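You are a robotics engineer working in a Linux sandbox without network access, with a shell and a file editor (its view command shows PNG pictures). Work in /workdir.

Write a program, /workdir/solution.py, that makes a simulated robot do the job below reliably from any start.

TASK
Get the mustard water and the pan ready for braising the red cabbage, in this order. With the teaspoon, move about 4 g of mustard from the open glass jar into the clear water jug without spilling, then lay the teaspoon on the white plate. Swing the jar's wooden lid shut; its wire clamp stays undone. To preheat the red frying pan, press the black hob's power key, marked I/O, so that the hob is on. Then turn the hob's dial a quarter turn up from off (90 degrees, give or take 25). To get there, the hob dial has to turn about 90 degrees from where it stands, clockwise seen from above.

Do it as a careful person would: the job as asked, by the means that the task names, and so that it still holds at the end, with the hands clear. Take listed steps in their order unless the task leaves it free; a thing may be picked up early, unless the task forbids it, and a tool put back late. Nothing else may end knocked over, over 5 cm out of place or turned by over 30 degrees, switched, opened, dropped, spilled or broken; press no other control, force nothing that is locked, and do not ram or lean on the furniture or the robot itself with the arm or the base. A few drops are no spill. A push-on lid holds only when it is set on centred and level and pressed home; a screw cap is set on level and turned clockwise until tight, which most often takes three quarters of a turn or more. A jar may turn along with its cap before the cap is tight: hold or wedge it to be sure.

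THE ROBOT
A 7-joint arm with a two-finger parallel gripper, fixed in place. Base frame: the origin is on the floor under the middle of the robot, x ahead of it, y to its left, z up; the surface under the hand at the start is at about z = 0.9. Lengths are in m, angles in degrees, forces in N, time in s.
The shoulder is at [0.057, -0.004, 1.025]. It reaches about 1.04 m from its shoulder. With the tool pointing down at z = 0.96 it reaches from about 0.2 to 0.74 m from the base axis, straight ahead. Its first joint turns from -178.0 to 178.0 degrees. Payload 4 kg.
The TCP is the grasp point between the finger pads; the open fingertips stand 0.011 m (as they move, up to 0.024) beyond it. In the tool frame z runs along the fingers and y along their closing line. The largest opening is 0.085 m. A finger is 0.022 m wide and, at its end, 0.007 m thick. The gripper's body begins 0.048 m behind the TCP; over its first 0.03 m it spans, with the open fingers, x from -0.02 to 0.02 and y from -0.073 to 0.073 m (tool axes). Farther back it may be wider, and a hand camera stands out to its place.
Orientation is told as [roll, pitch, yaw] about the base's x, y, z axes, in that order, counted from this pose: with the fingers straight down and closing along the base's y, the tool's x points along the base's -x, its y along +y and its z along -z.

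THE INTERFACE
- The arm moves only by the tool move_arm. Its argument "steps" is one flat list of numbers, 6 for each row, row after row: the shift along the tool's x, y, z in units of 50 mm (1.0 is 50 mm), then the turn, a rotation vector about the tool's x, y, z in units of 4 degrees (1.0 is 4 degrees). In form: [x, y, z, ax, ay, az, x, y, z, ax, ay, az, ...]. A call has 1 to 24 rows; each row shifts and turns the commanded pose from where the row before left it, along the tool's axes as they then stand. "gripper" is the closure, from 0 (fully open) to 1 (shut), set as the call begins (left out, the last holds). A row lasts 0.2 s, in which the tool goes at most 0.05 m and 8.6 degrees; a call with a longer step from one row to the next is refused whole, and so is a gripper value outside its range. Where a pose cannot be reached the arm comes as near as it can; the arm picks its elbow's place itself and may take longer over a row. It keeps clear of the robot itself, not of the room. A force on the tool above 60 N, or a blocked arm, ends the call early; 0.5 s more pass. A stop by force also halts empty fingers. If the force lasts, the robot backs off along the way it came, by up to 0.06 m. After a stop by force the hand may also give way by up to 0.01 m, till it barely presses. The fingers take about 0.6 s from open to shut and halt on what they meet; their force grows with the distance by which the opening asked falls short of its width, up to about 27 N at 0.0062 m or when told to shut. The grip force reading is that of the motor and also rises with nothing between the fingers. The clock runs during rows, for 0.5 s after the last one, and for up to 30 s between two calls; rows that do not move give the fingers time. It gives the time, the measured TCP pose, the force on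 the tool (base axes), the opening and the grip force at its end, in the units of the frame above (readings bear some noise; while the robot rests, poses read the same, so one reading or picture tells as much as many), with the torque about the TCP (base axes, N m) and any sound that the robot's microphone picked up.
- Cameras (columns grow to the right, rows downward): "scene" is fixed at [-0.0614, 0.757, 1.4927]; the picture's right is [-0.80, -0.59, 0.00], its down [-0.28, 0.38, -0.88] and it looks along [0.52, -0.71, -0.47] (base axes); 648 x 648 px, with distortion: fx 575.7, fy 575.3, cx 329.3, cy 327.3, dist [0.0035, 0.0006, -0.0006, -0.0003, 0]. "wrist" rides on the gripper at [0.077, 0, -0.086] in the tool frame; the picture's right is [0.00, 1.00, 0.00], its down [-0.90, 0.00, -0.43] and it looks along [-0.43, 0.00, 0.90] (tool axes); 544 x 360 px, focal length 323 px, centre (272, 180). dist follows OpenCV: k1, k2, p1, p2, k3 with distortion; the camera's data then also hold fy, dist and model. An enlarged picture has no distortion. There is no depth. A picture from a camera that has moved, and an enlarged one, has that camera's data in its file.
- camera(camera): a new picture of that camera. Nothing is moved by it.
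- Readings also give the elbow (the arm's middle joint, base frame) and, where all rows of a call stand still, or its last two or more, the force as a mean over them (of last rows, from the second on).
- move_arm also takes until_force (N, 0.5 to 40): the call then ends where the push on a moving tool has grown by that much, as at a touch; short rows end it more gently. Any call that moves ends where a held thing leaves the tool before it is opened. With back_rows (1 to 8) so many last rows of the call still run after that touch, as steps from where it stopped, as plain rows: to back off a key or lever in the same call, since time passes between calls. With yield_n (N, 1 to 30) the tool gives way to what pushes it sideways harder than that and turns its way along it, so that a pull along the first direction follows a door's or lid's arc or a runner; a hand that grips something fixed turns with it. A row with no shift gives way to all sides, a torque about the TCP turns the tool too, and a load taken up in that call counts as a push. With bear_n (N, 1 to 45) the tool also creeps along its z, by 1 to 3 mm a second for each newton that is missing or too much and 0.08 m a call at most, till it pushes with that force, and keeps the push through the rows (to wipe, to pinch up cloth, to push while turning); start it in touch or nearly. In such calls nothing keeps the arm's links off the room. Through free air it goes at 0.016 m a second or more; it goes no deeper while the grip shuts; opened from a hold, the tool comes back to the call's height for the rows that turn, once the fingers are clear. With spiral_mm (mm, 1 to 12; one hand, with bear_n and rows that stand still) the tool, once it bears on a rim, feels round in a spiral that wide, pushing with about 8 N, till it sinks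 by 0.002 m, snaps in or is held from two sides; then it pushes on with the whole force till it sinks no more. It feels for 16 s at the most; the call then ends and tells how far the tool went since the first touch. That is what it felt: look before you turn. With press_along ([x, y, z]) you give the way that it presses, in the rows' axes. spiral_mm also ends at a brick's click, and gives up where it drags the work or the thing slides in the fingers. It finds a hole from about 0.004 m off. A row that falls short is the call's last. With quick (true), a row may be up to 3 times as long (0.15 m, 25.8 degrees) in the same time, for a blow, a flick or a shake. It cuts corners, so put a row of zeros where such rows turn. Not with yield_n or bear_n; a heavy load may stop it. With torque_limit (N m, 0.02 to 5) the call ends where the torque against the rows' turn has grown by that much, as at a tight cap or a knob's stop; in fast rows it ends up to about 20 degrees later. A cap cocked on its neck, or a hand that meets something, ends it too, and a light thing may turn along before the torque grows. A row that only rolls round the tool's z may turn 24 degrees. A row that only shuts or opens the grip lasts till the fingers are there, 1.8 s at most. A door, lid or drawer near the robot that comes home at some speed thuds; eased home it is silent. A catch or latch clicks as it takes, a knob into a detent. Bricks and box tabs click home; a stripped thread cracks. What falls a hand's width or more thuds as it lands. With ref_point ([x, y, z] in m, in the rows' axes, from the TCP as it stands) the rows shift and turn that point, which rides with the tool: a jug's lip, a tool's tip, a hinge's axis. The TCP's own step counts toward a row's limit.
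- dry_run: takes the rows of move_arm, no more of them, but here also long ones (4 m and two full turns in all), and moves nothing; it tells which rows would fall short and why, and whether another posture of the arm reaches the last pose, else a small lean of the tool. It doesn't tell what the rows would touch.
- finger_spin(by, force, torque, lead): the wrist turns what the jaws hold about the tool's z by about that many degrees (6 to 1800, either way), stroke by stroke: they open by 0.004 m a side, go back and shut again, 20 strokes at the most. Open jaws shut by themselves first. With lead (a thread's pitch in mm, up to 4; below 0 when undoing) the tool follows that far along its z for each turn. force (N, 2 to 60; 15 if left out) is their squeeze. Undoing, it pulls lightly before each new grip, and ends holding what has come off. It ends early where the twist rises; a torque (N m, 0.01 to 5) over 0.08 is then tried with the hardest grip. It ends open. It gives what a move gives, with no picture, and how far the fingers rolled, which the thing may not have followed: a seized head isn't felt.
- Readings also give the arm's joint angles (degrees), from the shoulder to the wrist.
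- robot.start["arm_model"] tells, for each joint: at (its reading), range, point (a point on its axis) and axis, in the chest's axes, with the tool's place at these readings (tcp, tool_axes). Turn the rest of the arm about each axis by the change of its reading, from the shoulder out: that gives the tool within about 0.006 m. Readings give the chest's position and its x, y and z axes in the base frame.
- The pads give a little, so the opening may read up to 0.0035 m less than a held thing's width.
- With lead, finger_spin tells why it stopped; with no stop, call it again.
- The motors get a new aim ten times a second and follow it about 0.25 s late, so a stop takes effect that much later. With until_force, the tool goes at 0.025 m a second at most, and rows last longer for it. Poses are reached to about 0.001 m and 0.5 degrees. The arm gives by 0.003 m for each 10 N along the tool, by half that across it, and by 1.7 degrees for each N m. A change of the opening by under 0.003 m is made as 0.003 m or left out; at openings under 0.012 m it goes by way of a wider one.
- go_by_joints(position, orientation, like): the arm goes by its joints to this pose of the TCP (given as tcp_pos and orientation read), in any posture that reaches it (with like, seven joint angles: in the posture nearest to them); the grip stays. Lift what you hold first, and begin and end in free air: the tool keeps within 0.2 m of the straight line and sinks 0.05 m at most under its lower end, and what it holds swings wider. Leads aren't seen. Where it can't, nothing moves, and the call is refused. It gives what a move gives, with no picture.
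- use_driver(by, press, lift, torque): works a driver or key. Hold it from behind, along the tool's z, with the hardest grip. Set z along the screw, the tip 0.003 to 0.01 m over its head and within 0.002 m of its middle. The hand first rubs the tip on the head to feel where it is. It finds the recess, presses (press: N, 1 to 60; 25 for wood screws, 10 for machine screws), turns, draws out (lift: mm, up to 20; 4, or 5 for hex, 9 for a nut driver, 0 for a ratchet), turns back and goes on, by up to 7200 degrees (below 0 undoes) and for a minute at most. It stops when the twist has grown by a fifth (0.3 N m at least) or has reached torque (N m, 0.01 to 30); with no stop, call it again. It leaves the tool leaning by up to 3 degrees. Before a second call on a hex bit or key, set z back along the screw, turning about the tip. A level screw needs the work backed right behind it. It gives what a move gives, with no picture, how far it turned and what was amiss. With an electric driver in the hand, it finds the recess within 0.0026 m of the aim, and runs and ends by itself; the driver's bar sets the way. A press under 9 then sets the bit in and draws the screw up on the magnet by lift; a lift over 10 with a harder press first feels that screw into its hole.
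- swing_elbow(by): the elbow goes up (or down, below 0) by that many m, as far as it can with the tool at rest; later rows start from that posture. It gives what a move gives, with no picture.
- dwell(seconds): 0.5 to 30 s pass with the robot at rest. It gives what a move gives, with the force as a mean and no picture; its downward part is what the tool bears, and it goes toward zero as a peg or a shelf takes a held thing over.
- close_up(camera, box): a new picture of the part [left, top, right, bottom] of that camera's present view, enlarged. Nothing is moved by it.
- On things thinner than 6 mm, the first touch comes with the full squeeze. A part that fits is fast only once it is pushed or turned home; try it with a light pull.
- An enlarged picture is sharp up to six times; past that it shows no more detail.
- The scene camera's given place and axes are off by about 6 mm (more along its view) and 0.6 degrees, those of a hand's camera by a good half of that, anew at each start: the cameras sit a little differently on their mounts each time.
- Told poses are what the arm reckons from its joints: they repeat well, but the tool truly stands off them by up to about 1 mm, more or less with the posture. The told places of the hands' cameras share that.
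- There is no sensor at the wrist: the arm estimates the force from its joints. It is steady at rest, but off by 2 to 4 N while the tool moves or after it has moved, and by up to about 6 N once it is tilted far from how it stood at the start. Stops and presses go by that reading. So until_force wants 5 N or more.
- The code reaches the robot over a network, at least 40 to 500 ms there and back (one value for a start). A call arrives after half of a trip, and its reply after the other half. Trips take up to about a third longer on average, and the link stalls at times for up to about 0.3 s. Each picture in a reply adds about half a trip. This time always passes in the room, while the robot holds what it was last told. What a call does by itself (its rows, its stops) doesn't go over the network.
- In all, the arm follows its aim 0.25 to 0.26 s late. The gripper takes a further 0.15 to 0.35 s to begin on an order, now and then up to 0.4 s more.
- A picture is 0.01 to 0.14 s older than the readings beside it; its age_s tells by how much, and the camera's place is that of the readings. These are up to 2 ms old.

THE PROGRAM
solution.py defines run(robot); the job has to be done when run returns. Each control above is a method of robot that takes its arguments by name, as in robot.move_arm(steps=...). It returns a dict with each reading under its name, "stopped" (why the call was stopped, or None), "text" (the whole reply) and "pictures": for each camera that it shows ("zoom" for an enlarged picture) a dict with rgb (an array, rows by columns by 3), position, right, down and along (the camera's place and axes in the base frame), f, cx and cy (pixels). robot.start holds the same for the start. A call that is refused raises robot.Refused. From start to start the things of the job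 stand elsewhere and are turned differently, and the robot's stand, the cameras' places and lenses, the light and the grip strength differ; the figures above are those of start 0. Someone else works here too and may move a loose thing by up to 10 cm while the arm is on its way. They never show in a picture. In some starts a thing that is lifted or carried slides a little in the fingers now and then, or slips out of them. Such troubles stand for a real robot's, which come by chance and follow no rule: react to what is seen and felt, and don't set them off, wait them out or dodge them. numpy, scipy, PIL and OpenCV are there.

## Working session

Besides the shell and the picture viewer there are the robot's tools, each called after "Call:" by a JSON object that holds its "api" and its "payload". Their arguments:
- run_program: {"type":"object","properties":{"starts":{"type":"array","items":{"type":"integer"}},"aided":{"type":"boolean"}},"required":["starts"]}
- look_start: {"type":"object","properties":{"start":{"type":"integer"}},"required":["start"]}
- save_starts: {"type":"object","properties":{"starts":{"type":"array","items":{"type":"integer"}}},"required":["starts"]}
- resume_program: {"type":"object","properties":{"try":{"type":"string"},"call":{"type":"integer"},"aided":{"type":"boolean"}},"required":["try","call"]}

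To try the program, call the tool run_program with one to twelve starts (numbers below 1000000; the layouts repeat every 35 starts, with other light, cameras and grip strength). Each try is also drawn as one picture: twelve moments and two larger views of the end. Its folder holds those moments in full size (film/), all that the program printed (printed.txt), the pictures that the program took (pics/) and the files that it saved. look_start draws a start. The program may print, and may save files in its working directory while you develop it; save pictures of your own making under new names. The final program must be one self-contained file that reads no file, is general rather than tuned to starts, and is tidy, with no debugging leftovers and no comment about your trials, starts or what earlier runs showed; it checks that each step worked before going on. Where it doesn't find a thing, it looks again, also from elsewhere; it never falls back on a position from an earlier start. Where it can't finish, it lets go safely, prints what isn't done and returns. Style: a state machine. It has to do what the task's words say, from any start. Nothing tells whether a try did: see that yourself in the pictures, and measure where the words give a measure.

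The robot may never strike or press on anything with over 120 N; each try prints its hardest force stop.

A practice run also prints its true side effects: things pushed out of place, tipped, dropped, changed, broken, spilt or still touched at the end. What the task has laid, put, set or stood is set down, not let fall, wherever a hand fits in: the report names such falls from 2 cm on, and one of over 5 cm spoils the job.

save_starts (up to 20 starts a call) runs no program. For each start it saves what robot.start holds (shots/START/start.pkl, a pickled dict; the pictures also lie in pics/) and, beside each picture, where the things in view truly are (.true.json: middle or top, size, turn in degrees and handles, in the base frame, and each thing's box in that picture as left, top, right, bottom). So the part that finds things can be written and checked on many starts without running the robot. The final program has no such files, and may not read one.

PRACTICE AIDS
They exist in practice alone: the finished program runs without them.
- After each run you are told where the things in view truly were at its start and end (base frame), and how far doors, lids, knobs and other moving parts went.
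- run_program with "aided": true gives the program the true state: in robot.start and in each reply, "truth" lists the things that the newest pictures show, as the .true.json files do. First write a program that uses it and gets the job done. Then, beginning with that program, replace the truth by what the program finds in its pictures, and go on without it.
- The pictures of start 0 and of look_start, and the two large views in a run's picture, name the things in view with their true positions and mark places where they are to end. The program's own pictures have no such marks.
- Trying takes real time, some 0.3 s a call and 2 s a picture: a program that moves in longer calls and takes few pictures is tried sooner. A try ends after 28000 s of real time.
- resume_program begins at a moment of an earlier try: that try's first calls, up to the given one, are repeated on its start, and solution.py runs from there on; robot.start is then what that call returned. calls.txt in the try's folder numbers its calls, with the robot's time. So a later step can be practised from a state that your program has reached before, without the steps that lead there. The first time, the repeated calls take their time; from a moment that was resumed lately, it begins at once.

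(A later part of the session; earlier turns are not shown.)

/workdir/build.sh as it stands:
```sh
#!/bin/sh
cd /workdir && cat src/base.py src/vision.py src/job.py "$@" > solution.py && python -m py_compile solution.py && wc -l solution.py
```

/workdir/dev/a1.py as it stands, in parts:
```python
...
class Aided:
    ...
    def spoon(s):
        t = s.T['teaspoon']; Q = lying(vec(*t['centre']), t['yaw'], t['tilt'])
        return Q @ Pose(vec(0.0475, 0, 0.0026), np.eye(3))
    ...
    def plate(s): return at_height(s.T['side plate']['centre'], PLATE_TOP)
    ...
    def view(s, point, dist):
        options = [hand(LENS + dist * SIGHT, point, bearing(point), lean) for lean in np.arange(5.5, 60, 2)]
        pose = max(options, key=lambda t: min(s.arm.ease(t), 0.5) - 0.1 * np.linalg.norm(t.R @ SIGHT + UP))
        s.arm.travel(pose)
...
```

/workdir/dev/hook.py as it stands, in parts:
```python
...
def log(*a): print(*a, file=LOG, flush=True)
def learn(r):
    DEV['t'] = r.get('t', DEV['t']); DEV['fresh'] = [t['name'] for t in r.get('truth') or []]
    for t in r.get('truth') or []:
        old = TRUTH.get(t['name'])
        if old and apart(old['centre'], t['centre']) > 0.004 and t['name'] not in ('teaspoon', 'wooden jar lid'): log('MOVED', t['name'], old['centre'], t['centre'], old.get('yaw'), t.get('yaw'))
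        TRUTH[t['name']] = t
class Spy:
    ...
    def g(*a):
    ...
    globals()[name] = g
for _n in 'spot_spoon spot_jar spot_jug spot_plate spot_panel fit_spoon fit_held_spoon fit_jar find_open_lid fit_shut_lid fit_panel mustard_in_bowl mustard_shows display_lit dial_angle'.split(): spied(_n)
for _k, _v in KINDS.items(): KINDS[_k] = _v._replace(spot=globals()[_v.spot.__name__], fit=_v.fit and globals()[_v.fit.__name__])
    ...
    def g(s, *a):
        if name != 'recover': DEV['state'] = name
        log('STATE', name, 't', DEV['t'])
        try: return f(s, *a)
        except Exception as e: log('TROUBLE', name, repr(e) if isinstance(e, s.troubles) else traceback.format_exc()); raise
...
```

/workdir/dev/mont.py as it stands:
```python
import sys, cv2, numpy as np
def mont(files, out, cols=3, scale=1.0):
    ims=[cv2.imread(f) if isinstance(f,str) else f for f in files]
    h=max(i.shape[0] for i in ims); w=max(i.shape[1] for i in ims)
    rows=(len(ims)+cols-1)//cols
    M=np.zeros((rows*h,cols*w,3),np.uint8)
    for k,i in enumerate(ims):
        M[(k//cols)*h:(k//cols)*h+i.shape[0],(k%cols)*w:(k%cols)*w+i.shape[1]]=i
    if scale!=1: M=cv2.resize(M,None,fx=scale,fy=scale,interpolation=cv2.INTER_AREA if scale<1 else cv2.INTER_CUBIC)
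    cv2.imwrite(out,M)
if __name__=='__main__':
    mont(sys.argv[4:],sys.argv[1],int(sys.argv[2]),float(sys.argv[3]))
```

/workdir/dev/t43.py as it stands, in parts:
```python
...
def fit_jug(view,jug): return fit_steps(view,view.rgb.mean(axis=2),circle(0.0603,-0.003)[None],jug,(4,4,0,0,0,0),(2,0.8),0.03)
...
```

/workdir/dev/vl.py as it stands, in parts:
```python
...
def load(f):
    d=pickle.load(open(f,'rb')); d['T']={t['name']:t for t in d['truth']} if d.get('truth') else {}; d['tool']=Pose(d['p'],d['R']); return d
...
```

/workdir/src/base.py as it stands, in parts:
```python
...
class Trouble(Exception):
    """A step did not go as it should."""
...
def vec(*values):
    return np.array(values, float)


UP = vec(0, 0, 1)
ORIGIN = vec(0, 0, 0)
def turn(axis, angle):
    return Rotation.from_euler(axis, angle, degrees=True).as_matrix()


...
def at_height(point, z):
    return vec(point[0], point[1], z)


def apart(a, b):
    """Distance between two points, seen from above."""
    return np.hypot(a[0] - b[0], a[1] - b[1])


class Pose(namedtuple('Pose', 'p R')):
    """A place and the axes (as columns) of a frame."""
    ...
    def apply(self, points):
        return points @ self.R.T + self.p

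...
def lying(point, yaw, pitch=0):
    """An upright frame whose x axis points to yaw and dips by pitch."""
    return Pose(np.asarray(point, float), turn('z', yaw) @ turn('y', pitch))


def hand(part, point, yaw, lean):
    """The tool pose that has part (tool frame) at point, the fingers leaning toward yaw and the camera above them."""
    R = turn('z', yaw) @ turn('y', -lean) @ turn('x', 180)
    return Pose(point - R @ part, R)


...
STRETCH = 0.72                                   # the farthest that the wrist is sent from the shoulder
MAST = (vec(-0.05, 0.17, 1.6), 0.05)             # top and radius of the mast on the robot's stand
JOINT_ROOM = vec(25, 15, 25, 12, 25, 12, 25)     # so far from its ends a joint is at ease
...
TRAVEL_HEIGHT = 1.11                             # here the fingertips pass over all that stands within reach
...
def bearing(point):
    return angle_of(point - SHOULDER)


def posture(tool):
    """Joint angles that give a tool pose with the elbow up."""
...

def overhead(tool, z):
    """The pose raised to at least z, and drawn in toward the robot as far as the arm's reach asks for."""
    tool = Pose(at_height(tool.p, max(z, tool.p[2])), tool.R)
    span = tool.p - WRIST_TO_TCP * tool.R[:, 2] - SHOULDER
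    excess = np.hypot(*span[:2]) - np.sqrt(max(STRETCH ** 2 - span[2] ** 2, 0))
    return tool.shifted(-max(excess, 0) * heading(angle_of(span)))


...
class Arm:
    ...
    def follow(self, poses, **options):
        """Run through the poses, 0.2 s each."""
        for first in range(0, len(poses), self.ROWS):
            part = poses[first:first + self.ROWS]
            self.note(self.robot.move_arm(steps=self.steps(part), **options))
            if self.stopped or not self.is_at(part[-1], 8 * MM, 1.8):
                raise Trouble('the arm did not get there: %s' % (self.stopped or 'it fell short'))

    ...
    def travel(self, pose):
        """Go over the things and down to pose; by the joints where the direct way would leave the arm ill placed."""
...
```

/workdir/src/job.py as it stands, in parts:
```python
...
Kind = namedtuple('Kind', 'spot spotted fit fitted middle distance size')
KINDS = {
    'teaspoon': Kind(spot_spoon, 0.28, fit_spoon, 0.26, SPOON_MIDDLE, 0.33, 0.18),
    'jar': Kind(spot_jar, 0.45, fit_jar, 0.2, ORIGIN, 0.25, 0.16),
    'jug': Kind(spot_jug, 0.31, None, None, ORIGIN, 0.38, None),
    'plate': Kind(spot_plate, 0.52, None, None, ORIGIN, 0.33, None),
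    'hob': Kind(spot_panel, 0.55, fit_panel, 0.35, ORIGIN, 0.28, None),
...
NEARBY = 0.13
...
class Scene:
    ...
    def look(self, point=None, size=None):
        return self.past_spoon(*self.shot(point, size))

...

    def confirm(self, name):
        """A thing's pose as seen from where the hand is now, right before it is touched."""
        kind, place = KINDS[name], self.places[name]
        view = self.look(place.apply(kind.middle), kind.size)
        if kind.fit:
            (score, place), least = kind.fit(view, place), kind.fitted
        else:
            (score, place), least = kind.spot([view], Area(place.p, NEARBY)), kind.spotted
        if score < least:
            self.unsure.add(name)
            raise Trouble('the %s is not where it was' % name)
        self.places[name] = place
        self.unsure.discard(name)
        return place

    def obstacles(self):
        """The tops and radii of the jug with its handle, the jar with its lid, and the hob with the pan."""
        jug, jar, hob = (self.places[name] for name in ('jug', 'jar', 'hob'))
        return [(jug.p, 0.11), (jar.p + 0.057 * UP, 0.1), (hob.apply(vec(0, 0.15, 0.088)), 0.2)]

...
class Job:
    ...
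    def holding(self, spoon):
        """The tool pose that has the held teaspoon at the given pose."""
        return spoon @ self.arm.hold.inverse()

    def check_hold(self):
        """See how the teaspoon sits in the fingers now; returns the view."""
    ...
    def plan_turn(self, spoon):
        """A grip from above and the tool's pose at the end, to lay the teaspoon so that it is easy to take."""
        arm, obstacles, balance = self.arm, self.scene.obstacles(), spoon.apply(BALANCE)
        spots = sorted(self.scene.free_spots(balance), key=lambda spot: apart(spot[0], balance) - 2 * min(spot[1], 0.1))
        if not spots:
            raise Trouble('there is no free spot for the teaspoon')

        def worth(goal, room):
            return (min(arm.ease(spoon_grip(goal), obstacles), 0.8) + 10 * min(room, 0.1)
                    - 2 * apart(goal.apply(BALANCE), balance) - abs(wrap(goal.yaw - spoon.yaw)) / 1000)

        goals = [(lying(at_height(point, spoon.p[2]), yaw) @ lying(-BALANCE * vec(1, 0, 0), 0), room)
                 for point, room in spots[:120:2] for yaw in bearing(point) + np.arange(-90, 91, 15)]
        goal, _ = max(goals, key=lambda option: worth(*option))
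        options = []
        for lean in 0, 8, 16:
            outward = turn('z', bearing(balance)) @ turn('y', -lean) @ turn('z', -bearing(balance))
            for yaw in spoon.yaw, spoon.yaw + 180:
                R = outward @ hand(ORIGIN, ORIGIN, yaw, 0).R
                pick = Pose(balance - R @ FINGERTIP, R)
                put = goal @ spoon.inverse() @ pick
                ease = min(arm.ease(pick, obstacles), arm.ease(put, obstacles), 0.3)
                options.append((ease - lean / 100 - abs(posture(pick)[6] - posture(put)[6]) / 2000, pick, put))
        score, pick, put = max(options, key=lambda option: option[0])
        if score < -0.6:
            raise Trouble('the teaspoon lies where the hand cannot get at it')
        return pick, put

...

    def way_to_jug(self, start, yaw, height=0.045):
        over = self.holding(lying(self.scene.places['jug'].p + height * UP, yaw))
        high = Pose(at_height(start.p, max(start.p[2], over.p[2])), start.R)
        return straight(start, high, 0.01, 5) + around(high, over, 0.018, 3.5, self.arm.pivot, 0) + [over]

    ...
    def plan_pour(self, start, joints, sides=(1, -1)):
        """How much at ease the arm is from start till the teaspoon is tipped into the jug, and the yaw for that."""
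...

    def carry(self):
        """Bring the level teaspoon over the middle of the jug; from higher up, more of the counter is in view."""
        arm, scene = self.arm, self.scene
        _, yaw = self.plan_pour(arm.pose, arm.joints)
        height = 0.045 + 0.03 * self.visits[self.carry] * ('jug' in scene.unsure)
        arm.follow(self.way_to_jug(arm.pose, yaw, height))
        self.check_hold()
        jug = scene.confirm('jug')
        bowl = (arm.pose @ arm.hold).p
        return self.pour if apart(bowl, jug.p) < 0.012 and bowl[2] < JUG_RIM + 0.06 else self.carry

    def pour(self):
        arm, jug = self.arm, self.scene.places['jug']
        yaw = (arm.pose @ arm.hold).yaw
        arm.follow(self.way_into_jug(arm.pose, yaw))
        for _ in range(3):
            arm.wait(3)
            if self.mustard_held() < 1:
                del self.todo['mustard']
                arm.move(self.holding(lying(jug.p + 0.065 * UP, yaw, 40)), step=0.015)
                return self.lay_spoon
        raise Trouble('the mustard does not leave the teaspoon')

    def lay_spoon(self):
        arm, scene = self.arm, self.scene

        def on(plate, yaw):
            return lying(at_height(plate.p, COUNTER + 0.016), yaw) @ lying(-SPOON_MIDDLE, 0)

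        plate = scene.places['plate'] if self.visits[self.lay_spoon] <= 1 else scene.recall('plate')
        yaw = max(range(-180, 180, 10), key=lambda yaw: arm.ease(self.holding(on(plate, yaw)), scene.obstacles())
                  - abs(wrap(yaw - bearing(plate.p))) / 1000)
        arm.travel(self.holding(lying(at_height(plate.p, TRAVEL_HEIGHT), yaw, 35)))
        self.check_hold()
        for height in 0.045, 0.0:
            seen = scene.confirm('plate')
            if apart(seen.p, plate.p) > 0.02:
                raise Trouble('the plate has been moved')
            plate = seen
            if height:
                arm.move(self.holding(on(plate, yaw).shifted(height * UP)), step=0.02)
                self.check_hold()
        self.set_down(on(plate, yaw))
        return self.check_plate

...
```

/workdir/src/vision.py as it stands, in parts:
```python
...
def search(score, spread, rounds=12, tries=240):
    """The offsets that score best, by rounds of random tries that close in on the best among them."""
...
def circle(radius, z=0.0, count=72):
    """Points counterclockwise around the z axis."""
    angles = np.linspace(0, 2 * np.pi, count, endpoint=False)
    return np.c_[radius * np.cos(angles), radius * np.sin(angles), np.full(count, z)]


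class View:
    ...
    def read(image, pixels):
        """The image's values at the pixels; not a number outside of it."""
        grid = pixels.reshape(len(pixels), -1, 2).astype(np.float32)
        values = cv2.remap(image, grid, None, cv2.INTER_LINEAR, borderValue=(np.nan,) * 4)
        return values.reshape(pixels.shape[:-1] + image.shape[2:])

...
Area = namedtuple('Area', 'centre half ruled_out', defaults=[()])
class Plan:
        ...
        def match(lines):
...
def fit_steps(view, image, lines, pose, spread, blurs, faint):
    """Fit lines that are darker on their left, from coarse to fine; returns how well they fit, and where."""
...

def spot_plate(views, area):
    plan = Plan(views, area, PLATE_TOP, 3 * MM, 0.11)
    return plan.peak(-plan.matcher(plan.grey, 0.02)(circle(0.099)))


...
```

```bash
cd /workdir && python - <<'E'
def sub(f,a,b):
    s=open(f).read(); assert s.count(a)==1,(f,a,s.count(a)); open(f,'w').write(s.replace(a,b))
sub('src/base.py','''def overhead(tool, z):
    """The pose raised to at least z, and drawn in toward the robot as far as the arm's reach asks for."""
    tool = Pose(at_height(tool.p, max(z, tool.p[2])), tool.R)
''','''def leaned_out(tool, angle):
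    """The pose with the fingers pointing more away from the robot."""
    side = turn('z', bearing(tool.p))
    return Pose(tool.p, side @ turn('y', -angle) @ side.T @ tool.R)


def overhead(tool, z):
    """The pose raised to at least z; leaned out and drawn in as far as the wrist and the arm's reach ask for."""
    tool = Pose(at_height(tool.p, max(z, tool.p[2])), tool.R)
    leaned = [leaned_out(tool, angle) for angle in range(0, 45, 4)]
    tool = min(leaned, key=lambda pose: max(posture(pose)[5], WRIST_BEND))
''')
sub('src/base.py','''MAST = (''','''WRIST_BEND = 110                                 # and the most that it is bent
MAST = (''')
sub('src/vision.py','''def spot_plate(''','''def fit_jug(view, jug):
    """Within the rim, the glass darkens the counter a little."""
    return fit_steps(view, view.rgb.mean(axis=2), circle(0.0603, -0.003)[None], jug, (4, 4, 0, 0, 0, 0), (2, 0.8), 0.03)


def spot_plate(''')
J='src/job.py'
sub(J,"Kind(spot_jug, 0.31, None, None,","Kind(spot_jug, 0.31, fit_jug, 0.45,")
s=open(J).read(); i=s.index('    def confirm(self, name):'); j=s.index('    def obstacles(self):')
s=s[:i]+'''    def accept(self, name, least, score, place):
        if score < least:
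            self.unsure.add(name)
            raise Trouble('the %s is not where it was' % name)
        self.places[name] = place
        self.unsure.discard(name)
        return place

    def confirm(self, name):
        """A thing's exact pose, as seen from where the hand is right before it gets there."""
        kind, place = KINDS[name], self.places[name]
        return self.accept(name, kind.fitted, *kind.fit(self.look(place.apply(kind.middle), kind.size), place))

    def glance(self, name):
        """The place of a thing that is near where it was, as seen from where the hand is."""
        kind = KINDS[name]
        return self.accept(name, kind.spotted, *kind.spot([self.look()], Area(self.places[name].p, NEARBY)))

'''+s[j:]
open(J,'w').write(s)
sub(J,"seen = scene.confirm('plate')","seen = scene.glance('plate')")
sub(J,'''            outward = turn('z', bearing(balance)) @ turn('y', -lean) @ turn('z', -bearing(balance))
            for yaw in spoon.yaw, spoon.yaw + 180:
                R = outward @ hand(ORIGIN, ORIGIN, yaw, 0).R
''','''            for yaw in spoon.yaw, spoon.yaw + 180:
                R = leaned_out(hand(ORIGIN, balance, yaw, 0), lean).R
''')
sub(J,'''    def way_to_jug(self, start, yaw, height=0.045):
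        over = self.holding(lying(self.scene.places['jug'].p + height * UP, yaw))
''','''    def way_to_jug(self, start, yaw, offset=0.042 * UP):
        over = self.holding(lying(self.scene.places['jug'].p, yaw) @ lying(offset, 0))
''')
s=open(J).read(); i=s.index('    def carry(self):'); j=s.index('    def pour(self):')
s=s[:i]+'''    def carry(self):
        """Bring the level teaspoon over the middle of the jug; if the jug is gone, look for it from either side."""
        arm, scene = self.arm, self.scene
        _, yaw = self.plan_pour(arm.pose, arm.joints)
        if 'jug' in scene.unsure:
            arm.follow(self.way_to_jug(arm.pose, yaw, vec(-0.07, 0.08 * (-1) ** self.visits[self.carry], 0.07)))
            scene.glance('jug')
            _, yaw = self.plan_pour(arm.pose, arm.joints)
        arm.follow(self.way_to_jug(arm.pose, yaw))
        self.check_hold()
        jug = scene.confirm('jug')
        return self.pour if apart((arm.pose @ arm.hold).p, jug.p) < 0.012 else self.carry

'''+s[j:]
open(J,'w').write(s)
sub(J,"arm.travel(self.holding(lying(at_height(plate.p, TRAVEL_HEIGHT), yaw, 35)))","arm.travel(self.holding(lying(at_height(plate.p, TRAVEL_HEIGHT), yaw, 0 if 'mustard' in self.todo else 35)))")
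sub('dev/hook.py','spot_jug spot_plate','spot_jug fit_jug spot_plate')
E
./build.sh dev/hook.py
```

```text
1450 solution.py
```

Call:
{"api": "run_program", "payload": {"starts": [3,8,12], "aided": true}}

```text
start 3: the program ran to its end; ended at 250 s after 128 calls; force stops 0; side effects: none; picture: runs/013_start3/film.png
truly, at the start (base frame, m): teaspoon middle [0.283, 0.319, 0.907], turned 121.0 degrees; clip-top mustard jar middle [0.65, 0.351, 0.957], turned -76.0 degrees; water jug middle [0.344, 0.088, 0.972], turned -54.0 degrees; side plate middle [0.36, -0.311, 0.91], turned -38.0 degrees; wooden jar lid middle [0.67, 0.272, 1.022], turned to 125.0 degrees (shut 0.0, open 125.0); hob power key middle [0.587, -0.145, 0.952], slid to -0.0 (shut 0.0, open 0.002); hob dial middle [0.587, -0.335, 0.965], turned to 0.0 degrees (shut 0.0, open 235.0); silicone turner middle [0.647, -0.015, 0.908], turned 180.0 degrees
truly, at the end (base frame, m): teaspoon middle [0.361, -0.311, 0.913], turned -120.0 degrees; clip-top mustard jar middle [0.65, 0.351, 0.957], turned -75.0 degrees; water jug middle [0.344, 0.088, 0.972], turned -54.0 degrees; side plate middle [0.36, -0.311, 0.91], turned -38.0 degrees; wooden jar lid middle [0.65, 0.35, 1.021], turned to -0.0 degrees (shut 0.0, open 125.0); hob power key middle [0.587, -0.145, 0.952], slid to -0.0 (shut 0.0, open 0.002); hob dial middle [0.587, -0.335, 0.965], turned to 89.9 degrees (shut 0.0, open 235.0); red frying pan middle [0.746, -0.339, 0.995], turned -108.0 degrees; glass hob middle [0.735, -0.25, 0.926], turned -90.0 degrees; silicone turner middle [0.647, -0.015, 0.908], turned 180.0 degrees; linen drawer middle [0.406, -0.327, 0.768], slid to 0.0 (shut 0.0, open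 0.34); red cabbage shred middle [0.913, -0.009, 0.954], turned -123.0 degrees
truly, parts that move: wooden jar lid turns from 0 (shut) to 125 (open) degrees: 125 at the start, -0 to 125 on the way, -0 at the end; hob power key slides from 0 (shut) to 2 (open) mm: -0 at the start, -0 to 0.9 on the way, -0 at the end; hob dial turns from 0 (shut) to 235 (open) degrees: 0 at the start, 0 to 89.9 on the way, 89.9 at the end; wire clamp lever turns from 0 (shut) to 155 (open) degrees: 155 at the start, 153.8 to 155 on the way, 153.8 at the end; wire clamp loop turns from 0 (shut) to 235 (open) degrees: 235 at the start, 235 to 235 on the way, 235 at the end; wire clamp bow slides from 0 (shut) to 9 (open) mm: -0 at the start, -0 to -0 on the way, -0 at the end; utensil drawer slides from 0 (shut) to 340 (open) mm: 0 at the start, 0 to 0 on the way, 0 at the end; linen drawer slides from 0 (shut) to 340 (open) mm: 0 at the start, 0 to 0 on the way, 0 at the end
All done.

start 8: the program ran to its end; ended at 288 s after 145 calls; force stops 0; side effects: none; picture: runs/013_start8/film.png
truly, at the start (base frame, m): teaspoon middle [0.232, 0.472, 0.907], turned 56.0 degrees; clip-top mustard jar middle [0.65, 0.401, 0.957], turned -76.0 degrees; water jug middle [0.346, 0.157, 0.972], turned 158.0 degrees; side plate middle [0.35, -0.187, 0.91], turned 99.0 degrees; wooden jar lid middle [0.67, 0.322, 1.022], turned to 125.0 degrees (shut 0.0, open 125.0); hob power key middle [0.587, -0.095, 0.952], slid to -0.0 (shut 0.0, open 0.002); hob dial middle [0.587, -0.285, 0.965], turned to 0.0 degrees (shut 0.0, open 235.0); silicone turner middle [0.648, 0.035, 0.908], turned 180.0 degrees
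truly, at the end (base frame, m): teaspoon middle [0.349, -0.188, 0.913], turned -130.0 degrees; clip-top mustard jar middle [0.65, 0.401, 0.957], turned -74.0 degrees; water jug middle [0.346, 0.157, 0.972], turned 158.0 degrees; side plate middle [0.35, -0.187, 0.91], turned 99.0 degrees; wooden jar lid middle [0.65, 0.4, 1.022], turned to -0.0 degrees (shut 0.0, open 125.0); hob power key middle [0.587, -0.095, 0.952], slid to -0.0 (shut 0.0, open 0.002); hob dial middle [0.587, -0.285, 0.965], turned to 89.9 degrees (shut 0.0, open 235.0); red frying pan middle [0.746, -0.289, 0.995], turned -108.0 degrees; glass hob middle [0.735, -0.2, 0.926], turned -90.0 degrees; silicone turner middle [0.648, 0.035, 0.908], turned 180.0 degrees
truly, parts that move: wooden jar lid turns from 0 (shut) to 125 (open) degrees: 125 at the start, -0 to 125 on the way, -0 at the end; hob power key slides from 0 (shut) to 2 (open) mm: -0 at the start, -0 to 1 on the way, -0 at the end; hob dial turns from 0 (shut) to 235 (open) degrees: 0 at the start, 0 to 90 on the way, 89.9 at the end; wire clamp lever turns from 0 (shut) to 155 (open) degrees: 155 at the start, 153.1 to 155 on the way, 153.1 at the end; wire clamp loop turns from 0 (shut) to 235 (open) degrees: 235 at the start, 235 to 235 on the way, 235 at the end; wire clamp bow slides from 0 (shut) to 9 (open) mm: -0 at the start, -0 to -0 on the way, -0 at the end
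turn_spoon: the arm did not get there: stopped in row 6: the held thing left the tool; the commanded pose is now the measured one
All done.

start 12: the program ran to its end; ended at 250 s after 125 calls; force stops 0; side effects: none; picture: runs/013_start12/film.png
truly, at the start (base frame, m): teaspoon middle [0.382, 0.126, 0.907], turned -43.0 degrees; clip-top mustard jar middle [0.65, 0.151, 0.957], turned -76.0 degrees; water jug middle [0.339, -0.099, 0.972], turned 9.0 degrees; side plate middle [0.389, -0.435, 0.91], turned -121.0 degrees; wooden jar lid middle [0.67, 0.072, 1.022], turned to 125.0 degrees (shut 0.0, open 125.0); hob power key middle [0.587, -0.345, 0.952], slid to -0.0 (shut 0.0, open 0.002); hob dial middle [0.587, -0.535, 0.965], turned to 0.0 degrees (shut 0.0, open 235.0); heap of mustard middle [0.595, 0.094, 0.927]; little mustard dish middle [0.595, 0.093, 0.918], turned -92.0 degrees; silicone turner middle [0.647, -0.215, 0.908], turned 180.0 degrees
truly, at the end (base frame, m): teaspoon middle [0.389, -0.435, 0.913], turned 0.0 degrees; clip-top mustard jar middle [0.65, 0.151, 0.957], turned -73.0 degrees; water jug middle [0.339, -0.099, 0.972], turned 9.0 degrees; side plate middle [0.389, -0.435, 0.91], turned -121.0 degrees; wooden jar lid middle [0.65, 0.15, 1.022], turned to -0.0 degrees (shut 0.0, open 125.0); hob power key middle [0.587, -0.345, 0.952], slid to -0.0 (shut 0.0, open 0.002); hob dial middle [0.587, -0.535, 0.965], turned to 89.9 degrees (shut 0.0, open 235.0); red frying pan middle [0.746, -0.539, 0.995], turned -108.0 degrees; glass hob middle [0.735, -0.45, 0.926], turned -90.0 degrees; silicone turner middle [0.647, -0.215, 0.908], turned 180.0 degrees; linen drawer middle [0.406,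 -0.527, 0.768], slid to 0.0 (shut 0.0, open 0.34); red cabbage shred middle [0.913, -0.209, 0.954], turned -123.0 degrees; red cabbage shred middle [0.904, -0.19, 0.945], turned 176.0 degrees; red cabbage shred middle [0.917, -0.21, 0.947], turned 32.0 degrees
truly, parts that move: wooden jar lid turns from 0 (shut) to 125 (open) degrees: 125 at the start, -0 to 125 on the way, -0 at the end; hob power key slides from 0 (shut) to 2 (open) mm: -0 at the start, -0 to 0.9 on the way, -0 at the end; hob dial turns from 0 (shut) to 235 (open) degrees: 0 at the start, 0 to 90 on the way, 89.9 at the end; wire clamp lever turns from 0 (shut) to 155 (open) degrees: 155 at the start, 153 to 155 on the way, 153 at the end; wire clamp loop turns from 0 (shut) to 235 (open) degrees: 235 at the start, 235 to 235 on the way, 235 at the end; wire clamp bow slides from 0 (shut) to 9 (open) mm: -0 at the start, -0 to -0 on the way, -0 at the end; utensil drawer slides from 0 (shut) to 340 (open) mm: 0 at the start, 0 to 0 on the way, 0 at the end; linen drawer slides from 0 (shut) to 340 (open) mm: 0 at the start, 0 to 0 on the way, 0 at the end
All done.
```

View /workdir/runs/013_start8/film.png

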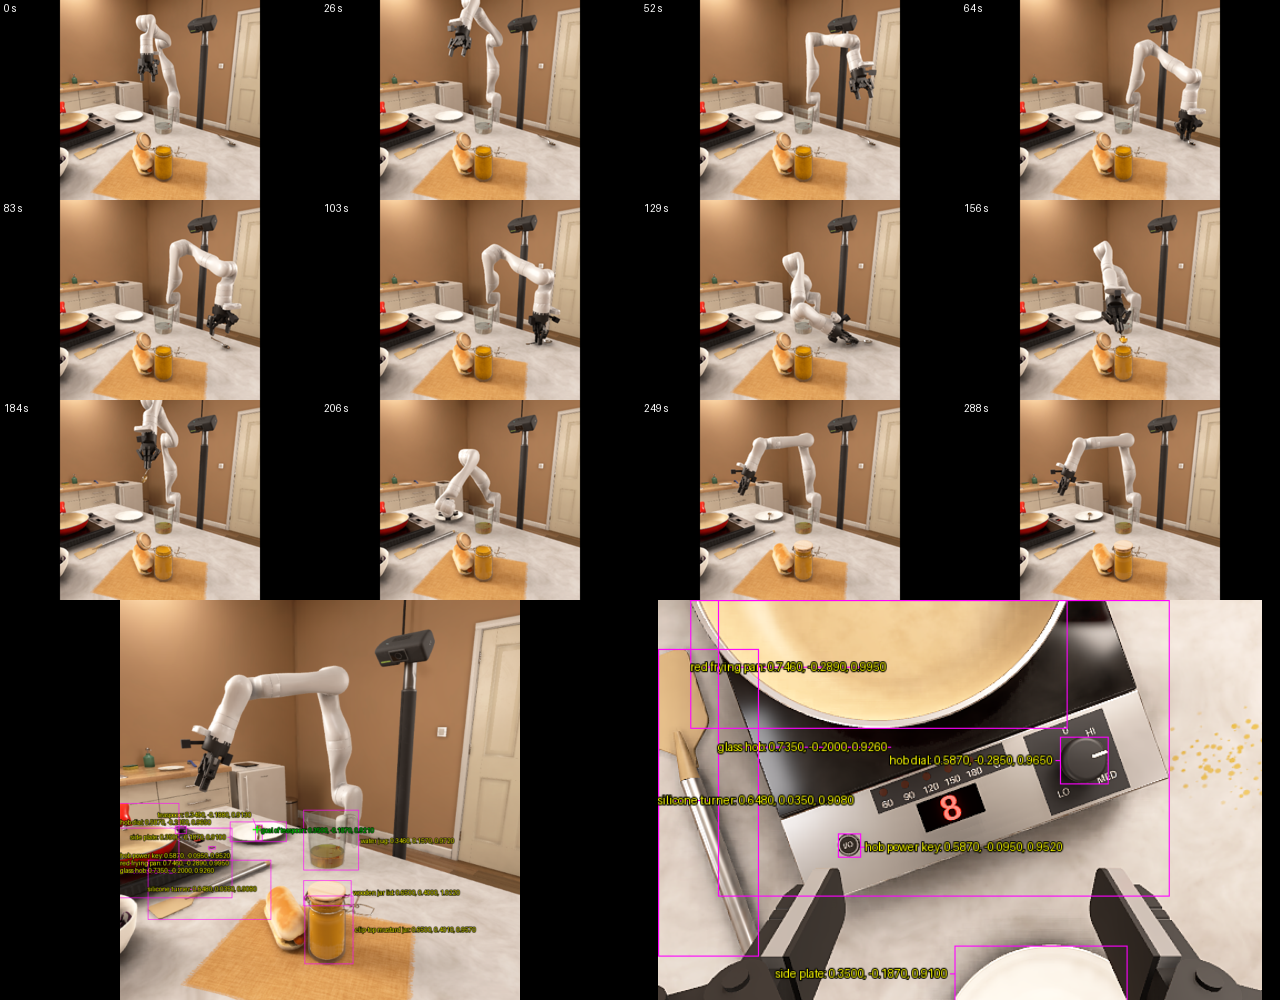

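```bash
cd /workdir && cat > dev/summ.py <<'E'
import sys,glob,re,collections
for r in sorted(sum((glob.glob('/workdir/runs/'+a+'*') for a in sys.argv[1:]),[]),key=lambda r:(r[14:17],int(r.split('start')[1]))):
    L=open(r+'/log.txt').read().split('\n'); sc=collections.defaultdict(list); er=collections.defaultdict(float); st=[]; g=[]; extra=[]; F=0; cor=[]; gj=0
    for l in L:
        w=l.split()
        if not w: continue
        if w[0]=='STATE': st.append(w[1])
        elif w[0] in('TROUBLE','MOVED','REFUSED','Traceback'): extra.append(l.strip()[:140])
        elif w[0]=='mustard_in_bowl': g.append('%.1f'%float(w[1]))
        elif w[0]=='dial_angle': g.append('d'+w[1])
        elif w[0]=='go_b': gj+=1
        elif re.match('spot_|fit_|find_',w[0]):
            sc[w[0]].append(float(w[1])); m=re.search(r'err \[([^\]]*)\]',l)
            if m: er[w[0]]=max(er[w[0]],max(abs(float(x)) for x in m.group(1).split()))
            m=re.search(r'corner (\S+)',l)
            if m: cor.append(float(m.group(1)))
    ab=dict(look_around='L',take_spoon='T',turn_spoon='U',put_spoon_back='B',scoop='S',carry='C',pour='P',lay_spoon='Y',check_plate='y',shut_lid='J',check_lid='j',check_hob='h',press_key='K',turn_dial='D',recover='!',give_up='X')
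    print(r[14:],''.join(ab.get(s,'?') for s in st),' '.join(g),'corner %.0f..%.0f'%(min(cor or [0]),max(cor or [0])),'joints',gj)
    print('   ',' '.join('%s %.2f%s'%(k.replace('spot_','s:').replace('fit_','f:').replace('find_','').replace('_spoon','').replace('_lid',''),min(v),'/%.0f'%er[k] if er[k] else '') for k,v in sc.items()))
    for e in extra: print('     ',e)
E
python dev/summ.py 013
```

```text
013_start3 LTUTSCPYyJjhKhDh 4.2 0.0 d-6 d90 corner -63..-63 joints 5
    s:spoon 0.52/4 s:jar 0.75/5 s:jug 0.55/1 s:plate 0.67/3 s:panel 0.81/2 f:jug 0.70/2 f:jar 0.32/2 open 0.71/2 f:spoon 0.43/1 f:held 0.51/3 f:shut 0.63/2 f:panel 0.54/1
      MOVED heap of mustard [0.592, 0.295, 0.927] [0.595, 0.3, 0.927] None None
      MOVED little mustard dish [0.592, 0.295, 0.918] [0.595, 0.299, 0.919] 152.0 -61.0
      MOVED red cabbage shred [0.925, 0.078, 0.959] [0.913, -0.009, 0.954] -137.0 -123.0
      MOVED red cabbage shred [0.913, -0.009, 0.954] [0.928, -0.009, 0.953] -123.0 112.0
      MOVED red cabbage shred [0.928, -0.009, 0.953] [0.914, 0.027, 0.943] 112.0 160.0
      MOVED red cabbage shred [0.914, 0.027, 0.943] [0.913, -0.009, 0.954] 160.0 -123.0
      MOVED red cabbage shred [0.913, -0.009, 0.954] [0.928, -0.009, 0.953] -123.0 112.0
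      MOVED red cabbage shred [0.928, -0.009, 0.953] [0.914, 0.027, 0.943] 112.0 160.0
      MOVED red cabbage shred [0.914, 0.027, 0.943] [0.913, -0.009, 0.954] 160.0 -123.0
      MOVED red cabbage shred [0.913, -0.009, 0.954] [0.914, 0.027, 0.943] -123.0 160.0
      MOVED red cabbage shred [0.914, 0.027, 0.943] [0.928, -0.009, 0.953] 160.0 112.0
      MOVED red cabbage shred [0.928, -0.009, 0.953] [0.913, -0.009, 0.954] 112.0 -123.0
      MOVED red cabbage shred [0.913, -0.009, 0.954] [0.914, 0.027, 0.943] -123.0 160.0
      MOVED red cabbage shred [0.914, 0.027, 0.943] [0.928, -0.009, 0.953] 160.0 112.0
      MOVED red cabbage shred [0.928, -0.009, 0.953] [0.913, -0.009, 0.954] 112.0 -123.0
      MOVED red cabbage shred [0.913, -0.009, 0.954] [0.914, 0.027, 0.943] -123.0 160.0
      MOVED red cabbage shred [0.914, 0.027, 0.943] [0.928, -0.009, 0.953] 160.0 112.0
      MOVED red cabbage shred [0.928, -0.009, 0.953] [0.913, -0.009, 0.954] 112.0 -123.0
      MOVED red cabbage shred [0.913, -0.009, 0.954] [0.928, -0.009, 0.953] -123.0 112.0
      MOVED red cabbage shred [0.928, -0.009, 0.953] [0.914, 0.027, 0.943] 112.0 160.0
      MOVED red cabbage shred [0.914, 0.027, 0.943] [0.925, 0.078, 0.959] 160.0 -137.0
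      MOVED red cabbage shred [0.925, 0.078, 0.959] [0.913, -0.009, 0.954] -137.0 -123.0
013_start8 LTU!TUTSCPYyJjhKhDh 4.7 0.0 d-8 d90 corner -64..-60 joints 7
    s:spoon 0.42/2 s:jar 0.66/3 s:jug 0.53/0 s:plate 0.68/2 s:panel 0.80/1 f:jug 0.67/1 f:jar 0.38/2 open 0.68/1 f:spoon 0.47/1 f:held 0.49/3 f:shut 0.63/2 f:panel 0.61/1
      TROUBLE turn_spoon Trouble('the arm did not get there: stopped in row 6: the held thing left the tool; the commanded pose is now the measure
      REFUSED go_by_joints it found no way there; nothing moved
      MOVED little mustard dish [0.595, 0.343, 0.918] [0.591, 0.345, 0.918] -93.0 147.0
      MOVED heap of mustard [0.592, 0.344, 0.927] [0.596, 0.35, 0.927] None None
      MOVED little mustard dish [0.591, 0.345, 0.918] [0.595, 0.349, 0.919] 147.0 -108.0
      MOVED red cabbage shred [0.891, 0.106, 0.935] [0.891, 0.088, 0.954] 21.0 126.0
      MOVED red cabbage shred [0.891, 0.088, 0.954] [0.892, 0.104, 0.939] 126.0 -121.0
      MOVED red cabbage shred [0.891, 0.106, 0.935] [0.891, 0.088, 0.954] 21.0 126.0
      MOVED red cabbage shred [0.891, 0.088, 0.954] [0.892, 0.104, 0.939] 126.0 -121.0
      MOVED red cabbage shred [0.891, 0.106, 0.935] [0.891, 0.088, 0.954] 21.0 126.0
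      MOVED red cabbage shred [0.891, 0.088, 0.954] [0.892, 0.104, 0.939] 126.0 -121.0
      MOVED red cabbage shred [0.891, 0.106, 0.935] [0.891, 0.088, 0.954] 21.0 126.0
      MOVED red cabbage shred [0.891, 0.088, 0.954] [0.892, 0.104, 0.939] 126.0 -121.0
      MOVED red cabbage shred [0.891, 0.106, 0.935] [0.891, 0.088, 0.954] 21.0 126.0
      MOVED red cabbage shred [0.891, 0.088, 0.954] [0.892, 0.104, 0.939] 126.0 -121.0
      MOVED red cabbage shred [0.891, 0.106, 0.935] [0.891, 0.088, 0.954] 21.0 126.0
      MOVED red cabbage shred [0.891, 0.088, 0.954] [0.892, 0.104, 0.939] 126.0 -121.0
013_start12 LTUTSCPYyJjhKhDh 4.8 0.0 d-8 d90 corner -64..-63 joints 4
    s:spoon 0.46/3 s:jar 0.69/1 s:jug 0.51/4 s:plate 0.69/1 s:panel 0.80/1 f:jug 0.76/3 f:jar 0.42/0 open 0.63/0 f:spoon 0.40/2 f:held 0.53/2 f:shut 0.61/1 f:panel 0.63/1
      MOVED heap of mustard [0.595, 0.093, 0.927] [0.594, 0.1, 0.927] None None
      MOVED little mustard dish [0.595, 0.093, 0.918] [0.595, 0.099, 0.918] -95.0 -51.0
      MOVED red cabbage shred [0.913, -0.209, 0.954] [0.904, -0.19, 0.945] -123.0 176.0
      MOVED red cabbage shred [0.904, -0.19, 0.945] [0.917, -0.21, 0.947] 176.0 32.0
      MOVED red cabbage shred [0.917, -0.21, 0.947] [0.913, -0.209, 0.954] 32.0 -123.0
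      MOVED red cabbage shred [0.913, -0.209, 0.954] [0.904, -0.19, 0.945] -123.0 176.0
      MOVED red cabbage shred [0.904, -0.19, 0.945] [0.917, -0.21, 0.947] 176.0 32.0
      MOVED red cabbage shred [0.917, -0.21, 0.947] [0.913, -0.209, 0.954] 32.0 -123.0
      MOVED red cabbage shred [0.913, -0.209, 0.954] [0.904, -0.19, 0.945] -123.0 176.0
      MOVED red cabbage shred [0.904, -0.19, 0.945] [0.917, -0.21, 0.947] 176.0 32.0
      MOVED red cabbage shred [0.917, -0.21, 0.947] [0.913, -0.209, 0.954] 32.0 -123.0
      MOVED red cabbage shred [0.913, -0.209, 0.954] [0.904, -0.19, 0.945] -123.0 176.0
      MOVED red cabbage shred [0.904, -0.19, 0.945] [0.917, -0.21, 0.947] 176.0 32.0
      MOVED red cabbage shred [0.917, -0.21, 0.947] [0.928, -0.209, 0.953] 32.0 112.0
      MOVED red cabbage shred [0.928, -0.209, 0.953] [0.914, -0.173, 0.943] 112.0 160.0
      MOVED red cabbage shred [0.914, -0.173, 0.943] [0.913, -0.209, 0.954] 160.0 -123.0
      MOVED red cabbage shred [0.913, -0.209, 0.954] [0.904, -0.19, 0.945] -123.0 176.0
      MOVED red cabbage shred [0.904, -0.19, 0.945] [0.917, -0.21, 0.947] 176.0 32.0
      MOVED red cabbage shred [0.917, -0.21, 0.947] [0.928, -0.209, 0.953] 32.0 112.0
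      MOVED red cabbage shred [0.928, -0.209, 0.953] [0.914, -0.173, 0.943] 112.0 160.0
      MOVED red cabbage shred [0.914, -0.173, 0.943] [0.904, -0.19, 0.945] 160.0 176.0
      MOVED red cabbage shred [0.904, -0.19, 0.945] [0.913, -0.209, 0.954] 176.0 -123.0
      MOVED red cabbage shred [0.913, -0.209, 0.954] [0.917, -0.21, 0.947] -123.0 32.0
      MOVED red cabbage shred [0.917, -0.21, 0.947] [0.914, -0.173, 0.943] 32.0 160.0
      MOVED red cabbage shred [0.914, -0.173, 0.943] [0.928, -0.209, 0.953] 160.0 112.0
      MOVED red cabbage shred [0.928, -0.209, 0.953] [0.904, -0.19, 0.945] 112.0 176.0
      MOVED red cabbage shred [0.904, -0.19, 0.945] [0.913, -0.209, 0.954] 176.0 -123.0
      MOVED red cabbage shred [0.913, -0.209, 0.954] [0.917, -0.21, 0.947] -123.0 32.0
      MOVED red cabbage shred [0.917, -0.21, 0.947] [0.914, -0.173, 0.943] 32.0 160.0
      MOVED red cabbage shred [0.914, -0.173, 0.943] [0.928, -0.209, 0.953] 160.0 112.0
      MOVED red cabbage shred [0.928, -0.209, 0.953] [0.913, -0.209, 0.954] 112.0 -123.0
      MOVED red cabbage shred [0.913, -0.209, 0.954] [0.904, -0.19, 0.945] -123.0 176.0
      MOVED red cabbage shred [0.904, -0.19, 0.945] [0.917, -0.21, 0.947] 176.0 32.0
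      MOVED red cabbage shred [0.917, -0.21, 0.947] [0.914, -0.173, 0.943] 32.0 160.0
      MOVED red cabbage shred [0.914, -0.173, 0.943] [0.928, -0.209, 0.953] 160.0 112.0
      MOVED red cabbage shred [0.928, -0.209, 0.953] [0.913, -0.209, 0.954] 112.0 -123.0
      MOVED red cabbage shred [0.913, -0.209, 0.954] [0.904, -0.19, 0.945] -123.0 176.0
      MOVED red cabbage shred [0.904, -0.19, 0.945] [0.917, -0.21, 0.947] 176.0 32.0
      MOVED red cabbage shred [0.917, -0.21, 0.947] [0.928, -0.209, 0.953] 32.0 112.0
      MOVED red cabbage shred [0.928, -0.209, 0.953] [0.914, -0.173, 0.943] 112.0 160.0
      MOVED red cabbage shred [0.914, -0.173, 0.943] [0.94, -0.207, 0.952] 160.0 111.0
      MOVED red cabbage shred [0.94, -0.207, 0.952] [0.913, -0.209, 0.954] 111.0 -123.0
      MOVED red cabbage shred [0.913, -0.209, 0.954] [0.904, -0.19, 0.945] -123.0 176.0
      MOVED red cabbage shred [0.904, -0.19, 0.945] [0.917, -0.21, 0.947] 176.0 32.0
      MOVED red cabbage shred [0.917, -0.21, 0.947] [0.913, -0.209, 0.954] 32.0 -123.0
      MOVED red cabbage shred [0.913, -0.209, 0.954] [0.904, -0.19, 0.945] -123.0 176.0
      MOVED red cabbage shred [0.904, -0.19, 0.945] [0.917, -0.21, 0.947] 176.0 32.0
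      MOVED red cabbage shred [0.917, -0.21, 0.947] [0.913, -0.209, 0.954] 32.0 -123.0
      MOVED red cabbage shred [0.913, -0.209, 0.954] [0.904, -0.19, 0.945] -123.0 176.0
      MOVED red cabbage shred [0.904, -0.19, 0.945] [0.917, -0.21, 0.947] 176.0 32.0
      MOVED red cabbage shred [0.917, -0.21, 0.947] [0.913, -0.209, 0.954] 32.0 -123.0
      MOVED red cabbage shred [0.913, -0.209, 0.954] [0.904, -0.19, 0.945] -123.0 176.0
      MOVED red cabbage shred [0.904, -0.19, 0.945] [0.917, -0.21, 0.947] 176.0 32.0
      MOVED red cabbage shred [0.917, -0.21, 0.947] [0.913, -0.209, 0.954] 32.0 -123.0
      MOVED red cabbage shred [0.913, -0.209, 0.954] [0.904, -0.19, 0.945] -123.0 176.0
      MOVED red cabbage shred [0.904, -0.19, 0.945] [0.917, -0.21, 0.947] 176.0 32.0
      MOVED red cabbage shred [0.917, -0.21, 0.947] [0.913, -0.209, 0.954] 32.0 -123.0
      MOVED red cabbage shred [0.913, -0.209, 0.954] [0.904, -0.19, 0.945] -123.0 176.0
      MOVED red cabbage shred [0.904, -0.19, 0.945] [0.917, -0.21, 0.947] 176.0 32.0
      MOVED red cabbage shred [0.917, -0.21, 0.947] [0.913, -0.209, 0.954] 32.0 -123.0
      MOVED red cabbage shred [0.913, -0.209, 0.954] [0.904, -0.19, 0.945] -123.0 176.0
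      MOVED red cabbage shred [0.904, -0.19, 0.945] [0.917, -0.21, 0.947] 176.0 32.0
      MOVED red cabbage shred [0.917, -0.21, 0.947] [0.913, -0.209, 0.954] 32.0 -123.0
      MOVED red cabbage shred [0.913, -0.209, 0.954] [0.904, -0.19, 0.945] -123.0 176.0
      MOVED red cabbage shred [0.904, -0.19, 0.945] [0.917, -0.21, 0.947] 176.0 32.0
```

```bash
cd /workdir && sed -i "s/not in ('teaspoon', 'wooden jar lid')/in ('clip-top mustard jar', 'water jug', 'side plate', 'glass hob', 'red frying pan', 'silicone turner', 'hot dog bun')/" dev/hook.py && sed -i "s/elif w\[0\] in('TROUBLE','MOVED','REFUSED','Traceback'):/elif w[0] in('TROUBLE','MOVED','REFUSED','Traceback') and not re.search('shred|dish|heap',l):/" dev/summ.py && cd dev && cat > t44.py <<'E'
from vl import *
for r in ('013_start3','013_start12'):
    for f in sorted(glob.glob('/workdir/runs/%s/*.pkl'%r)):
        d=load(f); n='little mustard dish'
        if n in d['fresh']: t=d['T'][n]; print(f[-24:-4].split('/')[-1],t['centre'],t['yaw'],'tcp dist %.2f'%np.linalg.norm(d['p']-t['centre']),end=' | ')
    print('\n')
E
python t44.py; grep -B6 -A3 REFUSED ../runs/013_start8/log.txt | cut -c1-150; grep -B1 "go_b" ../runs/013_start12/log.txt | cut -c1-110
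```

```text
08_look_around [0.595, 0.293, 0.918] -92.0 tcp dist 0.24 | 09_look_around [0.595, 0.293, 0.918] -92.0 tcp dist 0.24 | 10_take_spoon [0.595, 0.293, 0.918] -92.0 tcp dist 0.40 | 11_take_spoon [0.595, 0.293, 0.918] -92.0 tcp dist 0.40 | 12_turn_spoon [0.595, 0.293, 0.918] -92.0 tcp dist 0.31 | 13_take_spoon [0.595, 0.293, 0.918] -92.0 tcp dist 0.39 | 14_take_spoon [0.595, 0.293, 0.918] -92.0 tcp dist 0.39 | 15_take_spoon [0.595, 0.293, 0.918] -92.0 tcp dist 0.29 | 16_take_spoon [0.595, 0.293, 0.918] -92.0 tcp dist 0.29 | 17_scoop [0.595, 0.293, 0.918] -92.0 tcp dist 0.24 | 18_scoop [0.595, 0.293, 0.918] -92.0 tcp dist 0.24 | 19_scoop [0.595, 0.293, 0.918] -92.0 tcp dist 0.19 | 20_scoop [0.595, 0.293, 0.918] -92.0 tcp dist 0.19 | 21_scoop [0.595, 0.293, 0.918] -94.0 tcp dist 0.14 | 22_carry [0.595, 0.293, 0.918] -94.0 tcp dist 0.42 | 23_carry [0.595, 0.293, 0.918] -94.0 tcp dist 0.42 | 24_pour [0.595, 0.293, 0.918] -94.0 tcp dist 0.38 | 31_shut_lid [0.595, 0.293, 0.918] -94.0 tcp dist 0.24 | 32_shut_lid [0.595, 0.293, 0.918] -94.0 tcp dist 0.24 | 33_shut_lid [0.595, 0.293, 0.918] -94.0 tcp dist 0.23 | 34_check_lid [0.595, 0.299, 0.919] -61.0 tcp dist 0.24 | 

02_look_around [0.595, 0.093, 0.918] -92.0 tcp dist 0.44 | 08_look_around [0.595, 0.093, 0.918] -92.0 tcp dist 0.24 | 09_look_around [0.595, 0.093, 0.918] -92.0 tcp dist 0.24 | 10_take_spoon [0.595, 0.093, 0.918] -92.0 tcp dist 0.32 | 11_take_spoon [0.595, 0.093, 0.918] -92.0 tcp dist 0.32 | 12_turn_spoon [0.595, 0.093, 0.918] -92.0 tcp dist 0.22 | 13_take_spoon [0.595, 0.093, 0.918] -92.0 tcp dist 0.32 | 14_take_spoon [0.595, 0.093, 0.918] -92.0 tcp dist 0.32 | 15_take_spoon [0.595, 0.093, 0.918] -92.0 tcp dist 0.25 | 16_take_spoon [0.595, 0.093, 0.918] -92.0 tcp dist 0.25 | 17_scoop [0.595, 0.093, 0.918]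 -92.0 tcp dist 0.24 | 18_scoop [0.595, 0.093, 0.918] -92.0 tcp dist 0.24 | 19_scoop [0.595, 0.093, 0.918] -92.0 tcp dist 0.19 | 20_scoop [0.595, 0.093, 0.918] -92.0 tcp dist 0.19 | 21_scoop [0.595, 0.093, 0.918] -93.0 tcp dist 0.15 | 22_carry [0.595, 0.093, 0.918] -93.0 tcp dist 0.45 | 23_carry [0.595, 0.093, 0.918] -93.0 tcp dist 0.45 | 24_pour [0.595, 0.093, 0.918] -93.0 tcp dist 0.39 | 31_shut_lid [0.595, 0.093, 0.918] -93.0 tcp dist 0.24 | 32_shut_lid [0.595, 0.093, 0.918] -93.0 tcp dist 0.24 | 33_shut_lid [0.595, 0.093, 0.918] -93.0 tcp dist 0.23 | 34_check_lid [0.597, 0.103, 0.918] 68.0 tcp dist 0.24 | 

  pic 27_pour 0.08
  fit_held_spoon 0.66 [0.3596 0.1517 1.0348] 98.3 err [ 0.8 -1.8 -2.2] 0.3 hold [26.4 -0.5 76.4] pitch 74.5 corner -64.1 (0.5s)
  mustard_in_bowl 0.0
    move t 177.0 [0.3665, 0.1018, 1.1722] q [-65, 2, -65, 86, -18, 93, 96] w 0.0072 F [-0.2, -2.7, -2.2]  
STATE lay_spoon t 177.0
    move t 178.4 [0.3659, 0.1007, 1.2414] q [-62, 6, -69, 71, -15, 104, 87] w 0.0072 F [1.3, -1.3, -0.3]  
  REFUSED go_by_joints it found no way there; nothing moved
    go_b t 184.1 [0.4588, 0.1312, 1.2913] q [17, 13, -1, 45, 0, 110, 0] w 0.0072 F [0.0, -0.8, -1.6]  
    go_b t 191.1 [0.3883, -0.1437, 1.2412] q [-1, 8, 3, 65, 24, 109, -119] w 0.0068 F [0.5, -0.8, -1.3]  
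    move t 192.7 [0.3876, -0.1434, 1.167] q [-5, 14, 1, 72, 21, 107, -118] w 0.0068 F [-0.2, -2.4, -1.2]  
    move t 0.9 [0.3602, -0.1087, 1.2389] q [3, 2, 25, 68, -1, 109, -158] w 0.0851 F [0.0, 0.0, 0.0]  
    go_b t 9.9 [0.3305, 0.3217, 1.3347] q [46, -10, -2, 76, -1, 71, 1] w 0.0851 F [0.7, 2.1, -0.5]  
--
  pic 02_look_around 
    go_b t 18.9 [0.3816, -0.2703, 1.3343] q [-38, -10, 1, 76, 0, 71, 0] w 0.0851 F [-0.4, 0.9, 0.4]  
--
  pic 05_look_around 
    go_b t 29.9 [0.3069, 0.2946, 1.3408] q [11, 1, -39, 54, 0, 100, 0] w 0.0851 F [0.1, 0.6, -0.6]  
--
    move t 90.4 [0.3628, 0.1591, 1.159] q [4, -14, -15, 102, -7, 66, 8] w 0.0851 F [0.3, 0.5, -0.4]  
    go_b t 98.4 [0.3791, 0.2025, 1.1608] q [66, 23, -1, 83, 47, 110, -129] w 0.0851 F [-0.6, -0.1, 1.2]  
```

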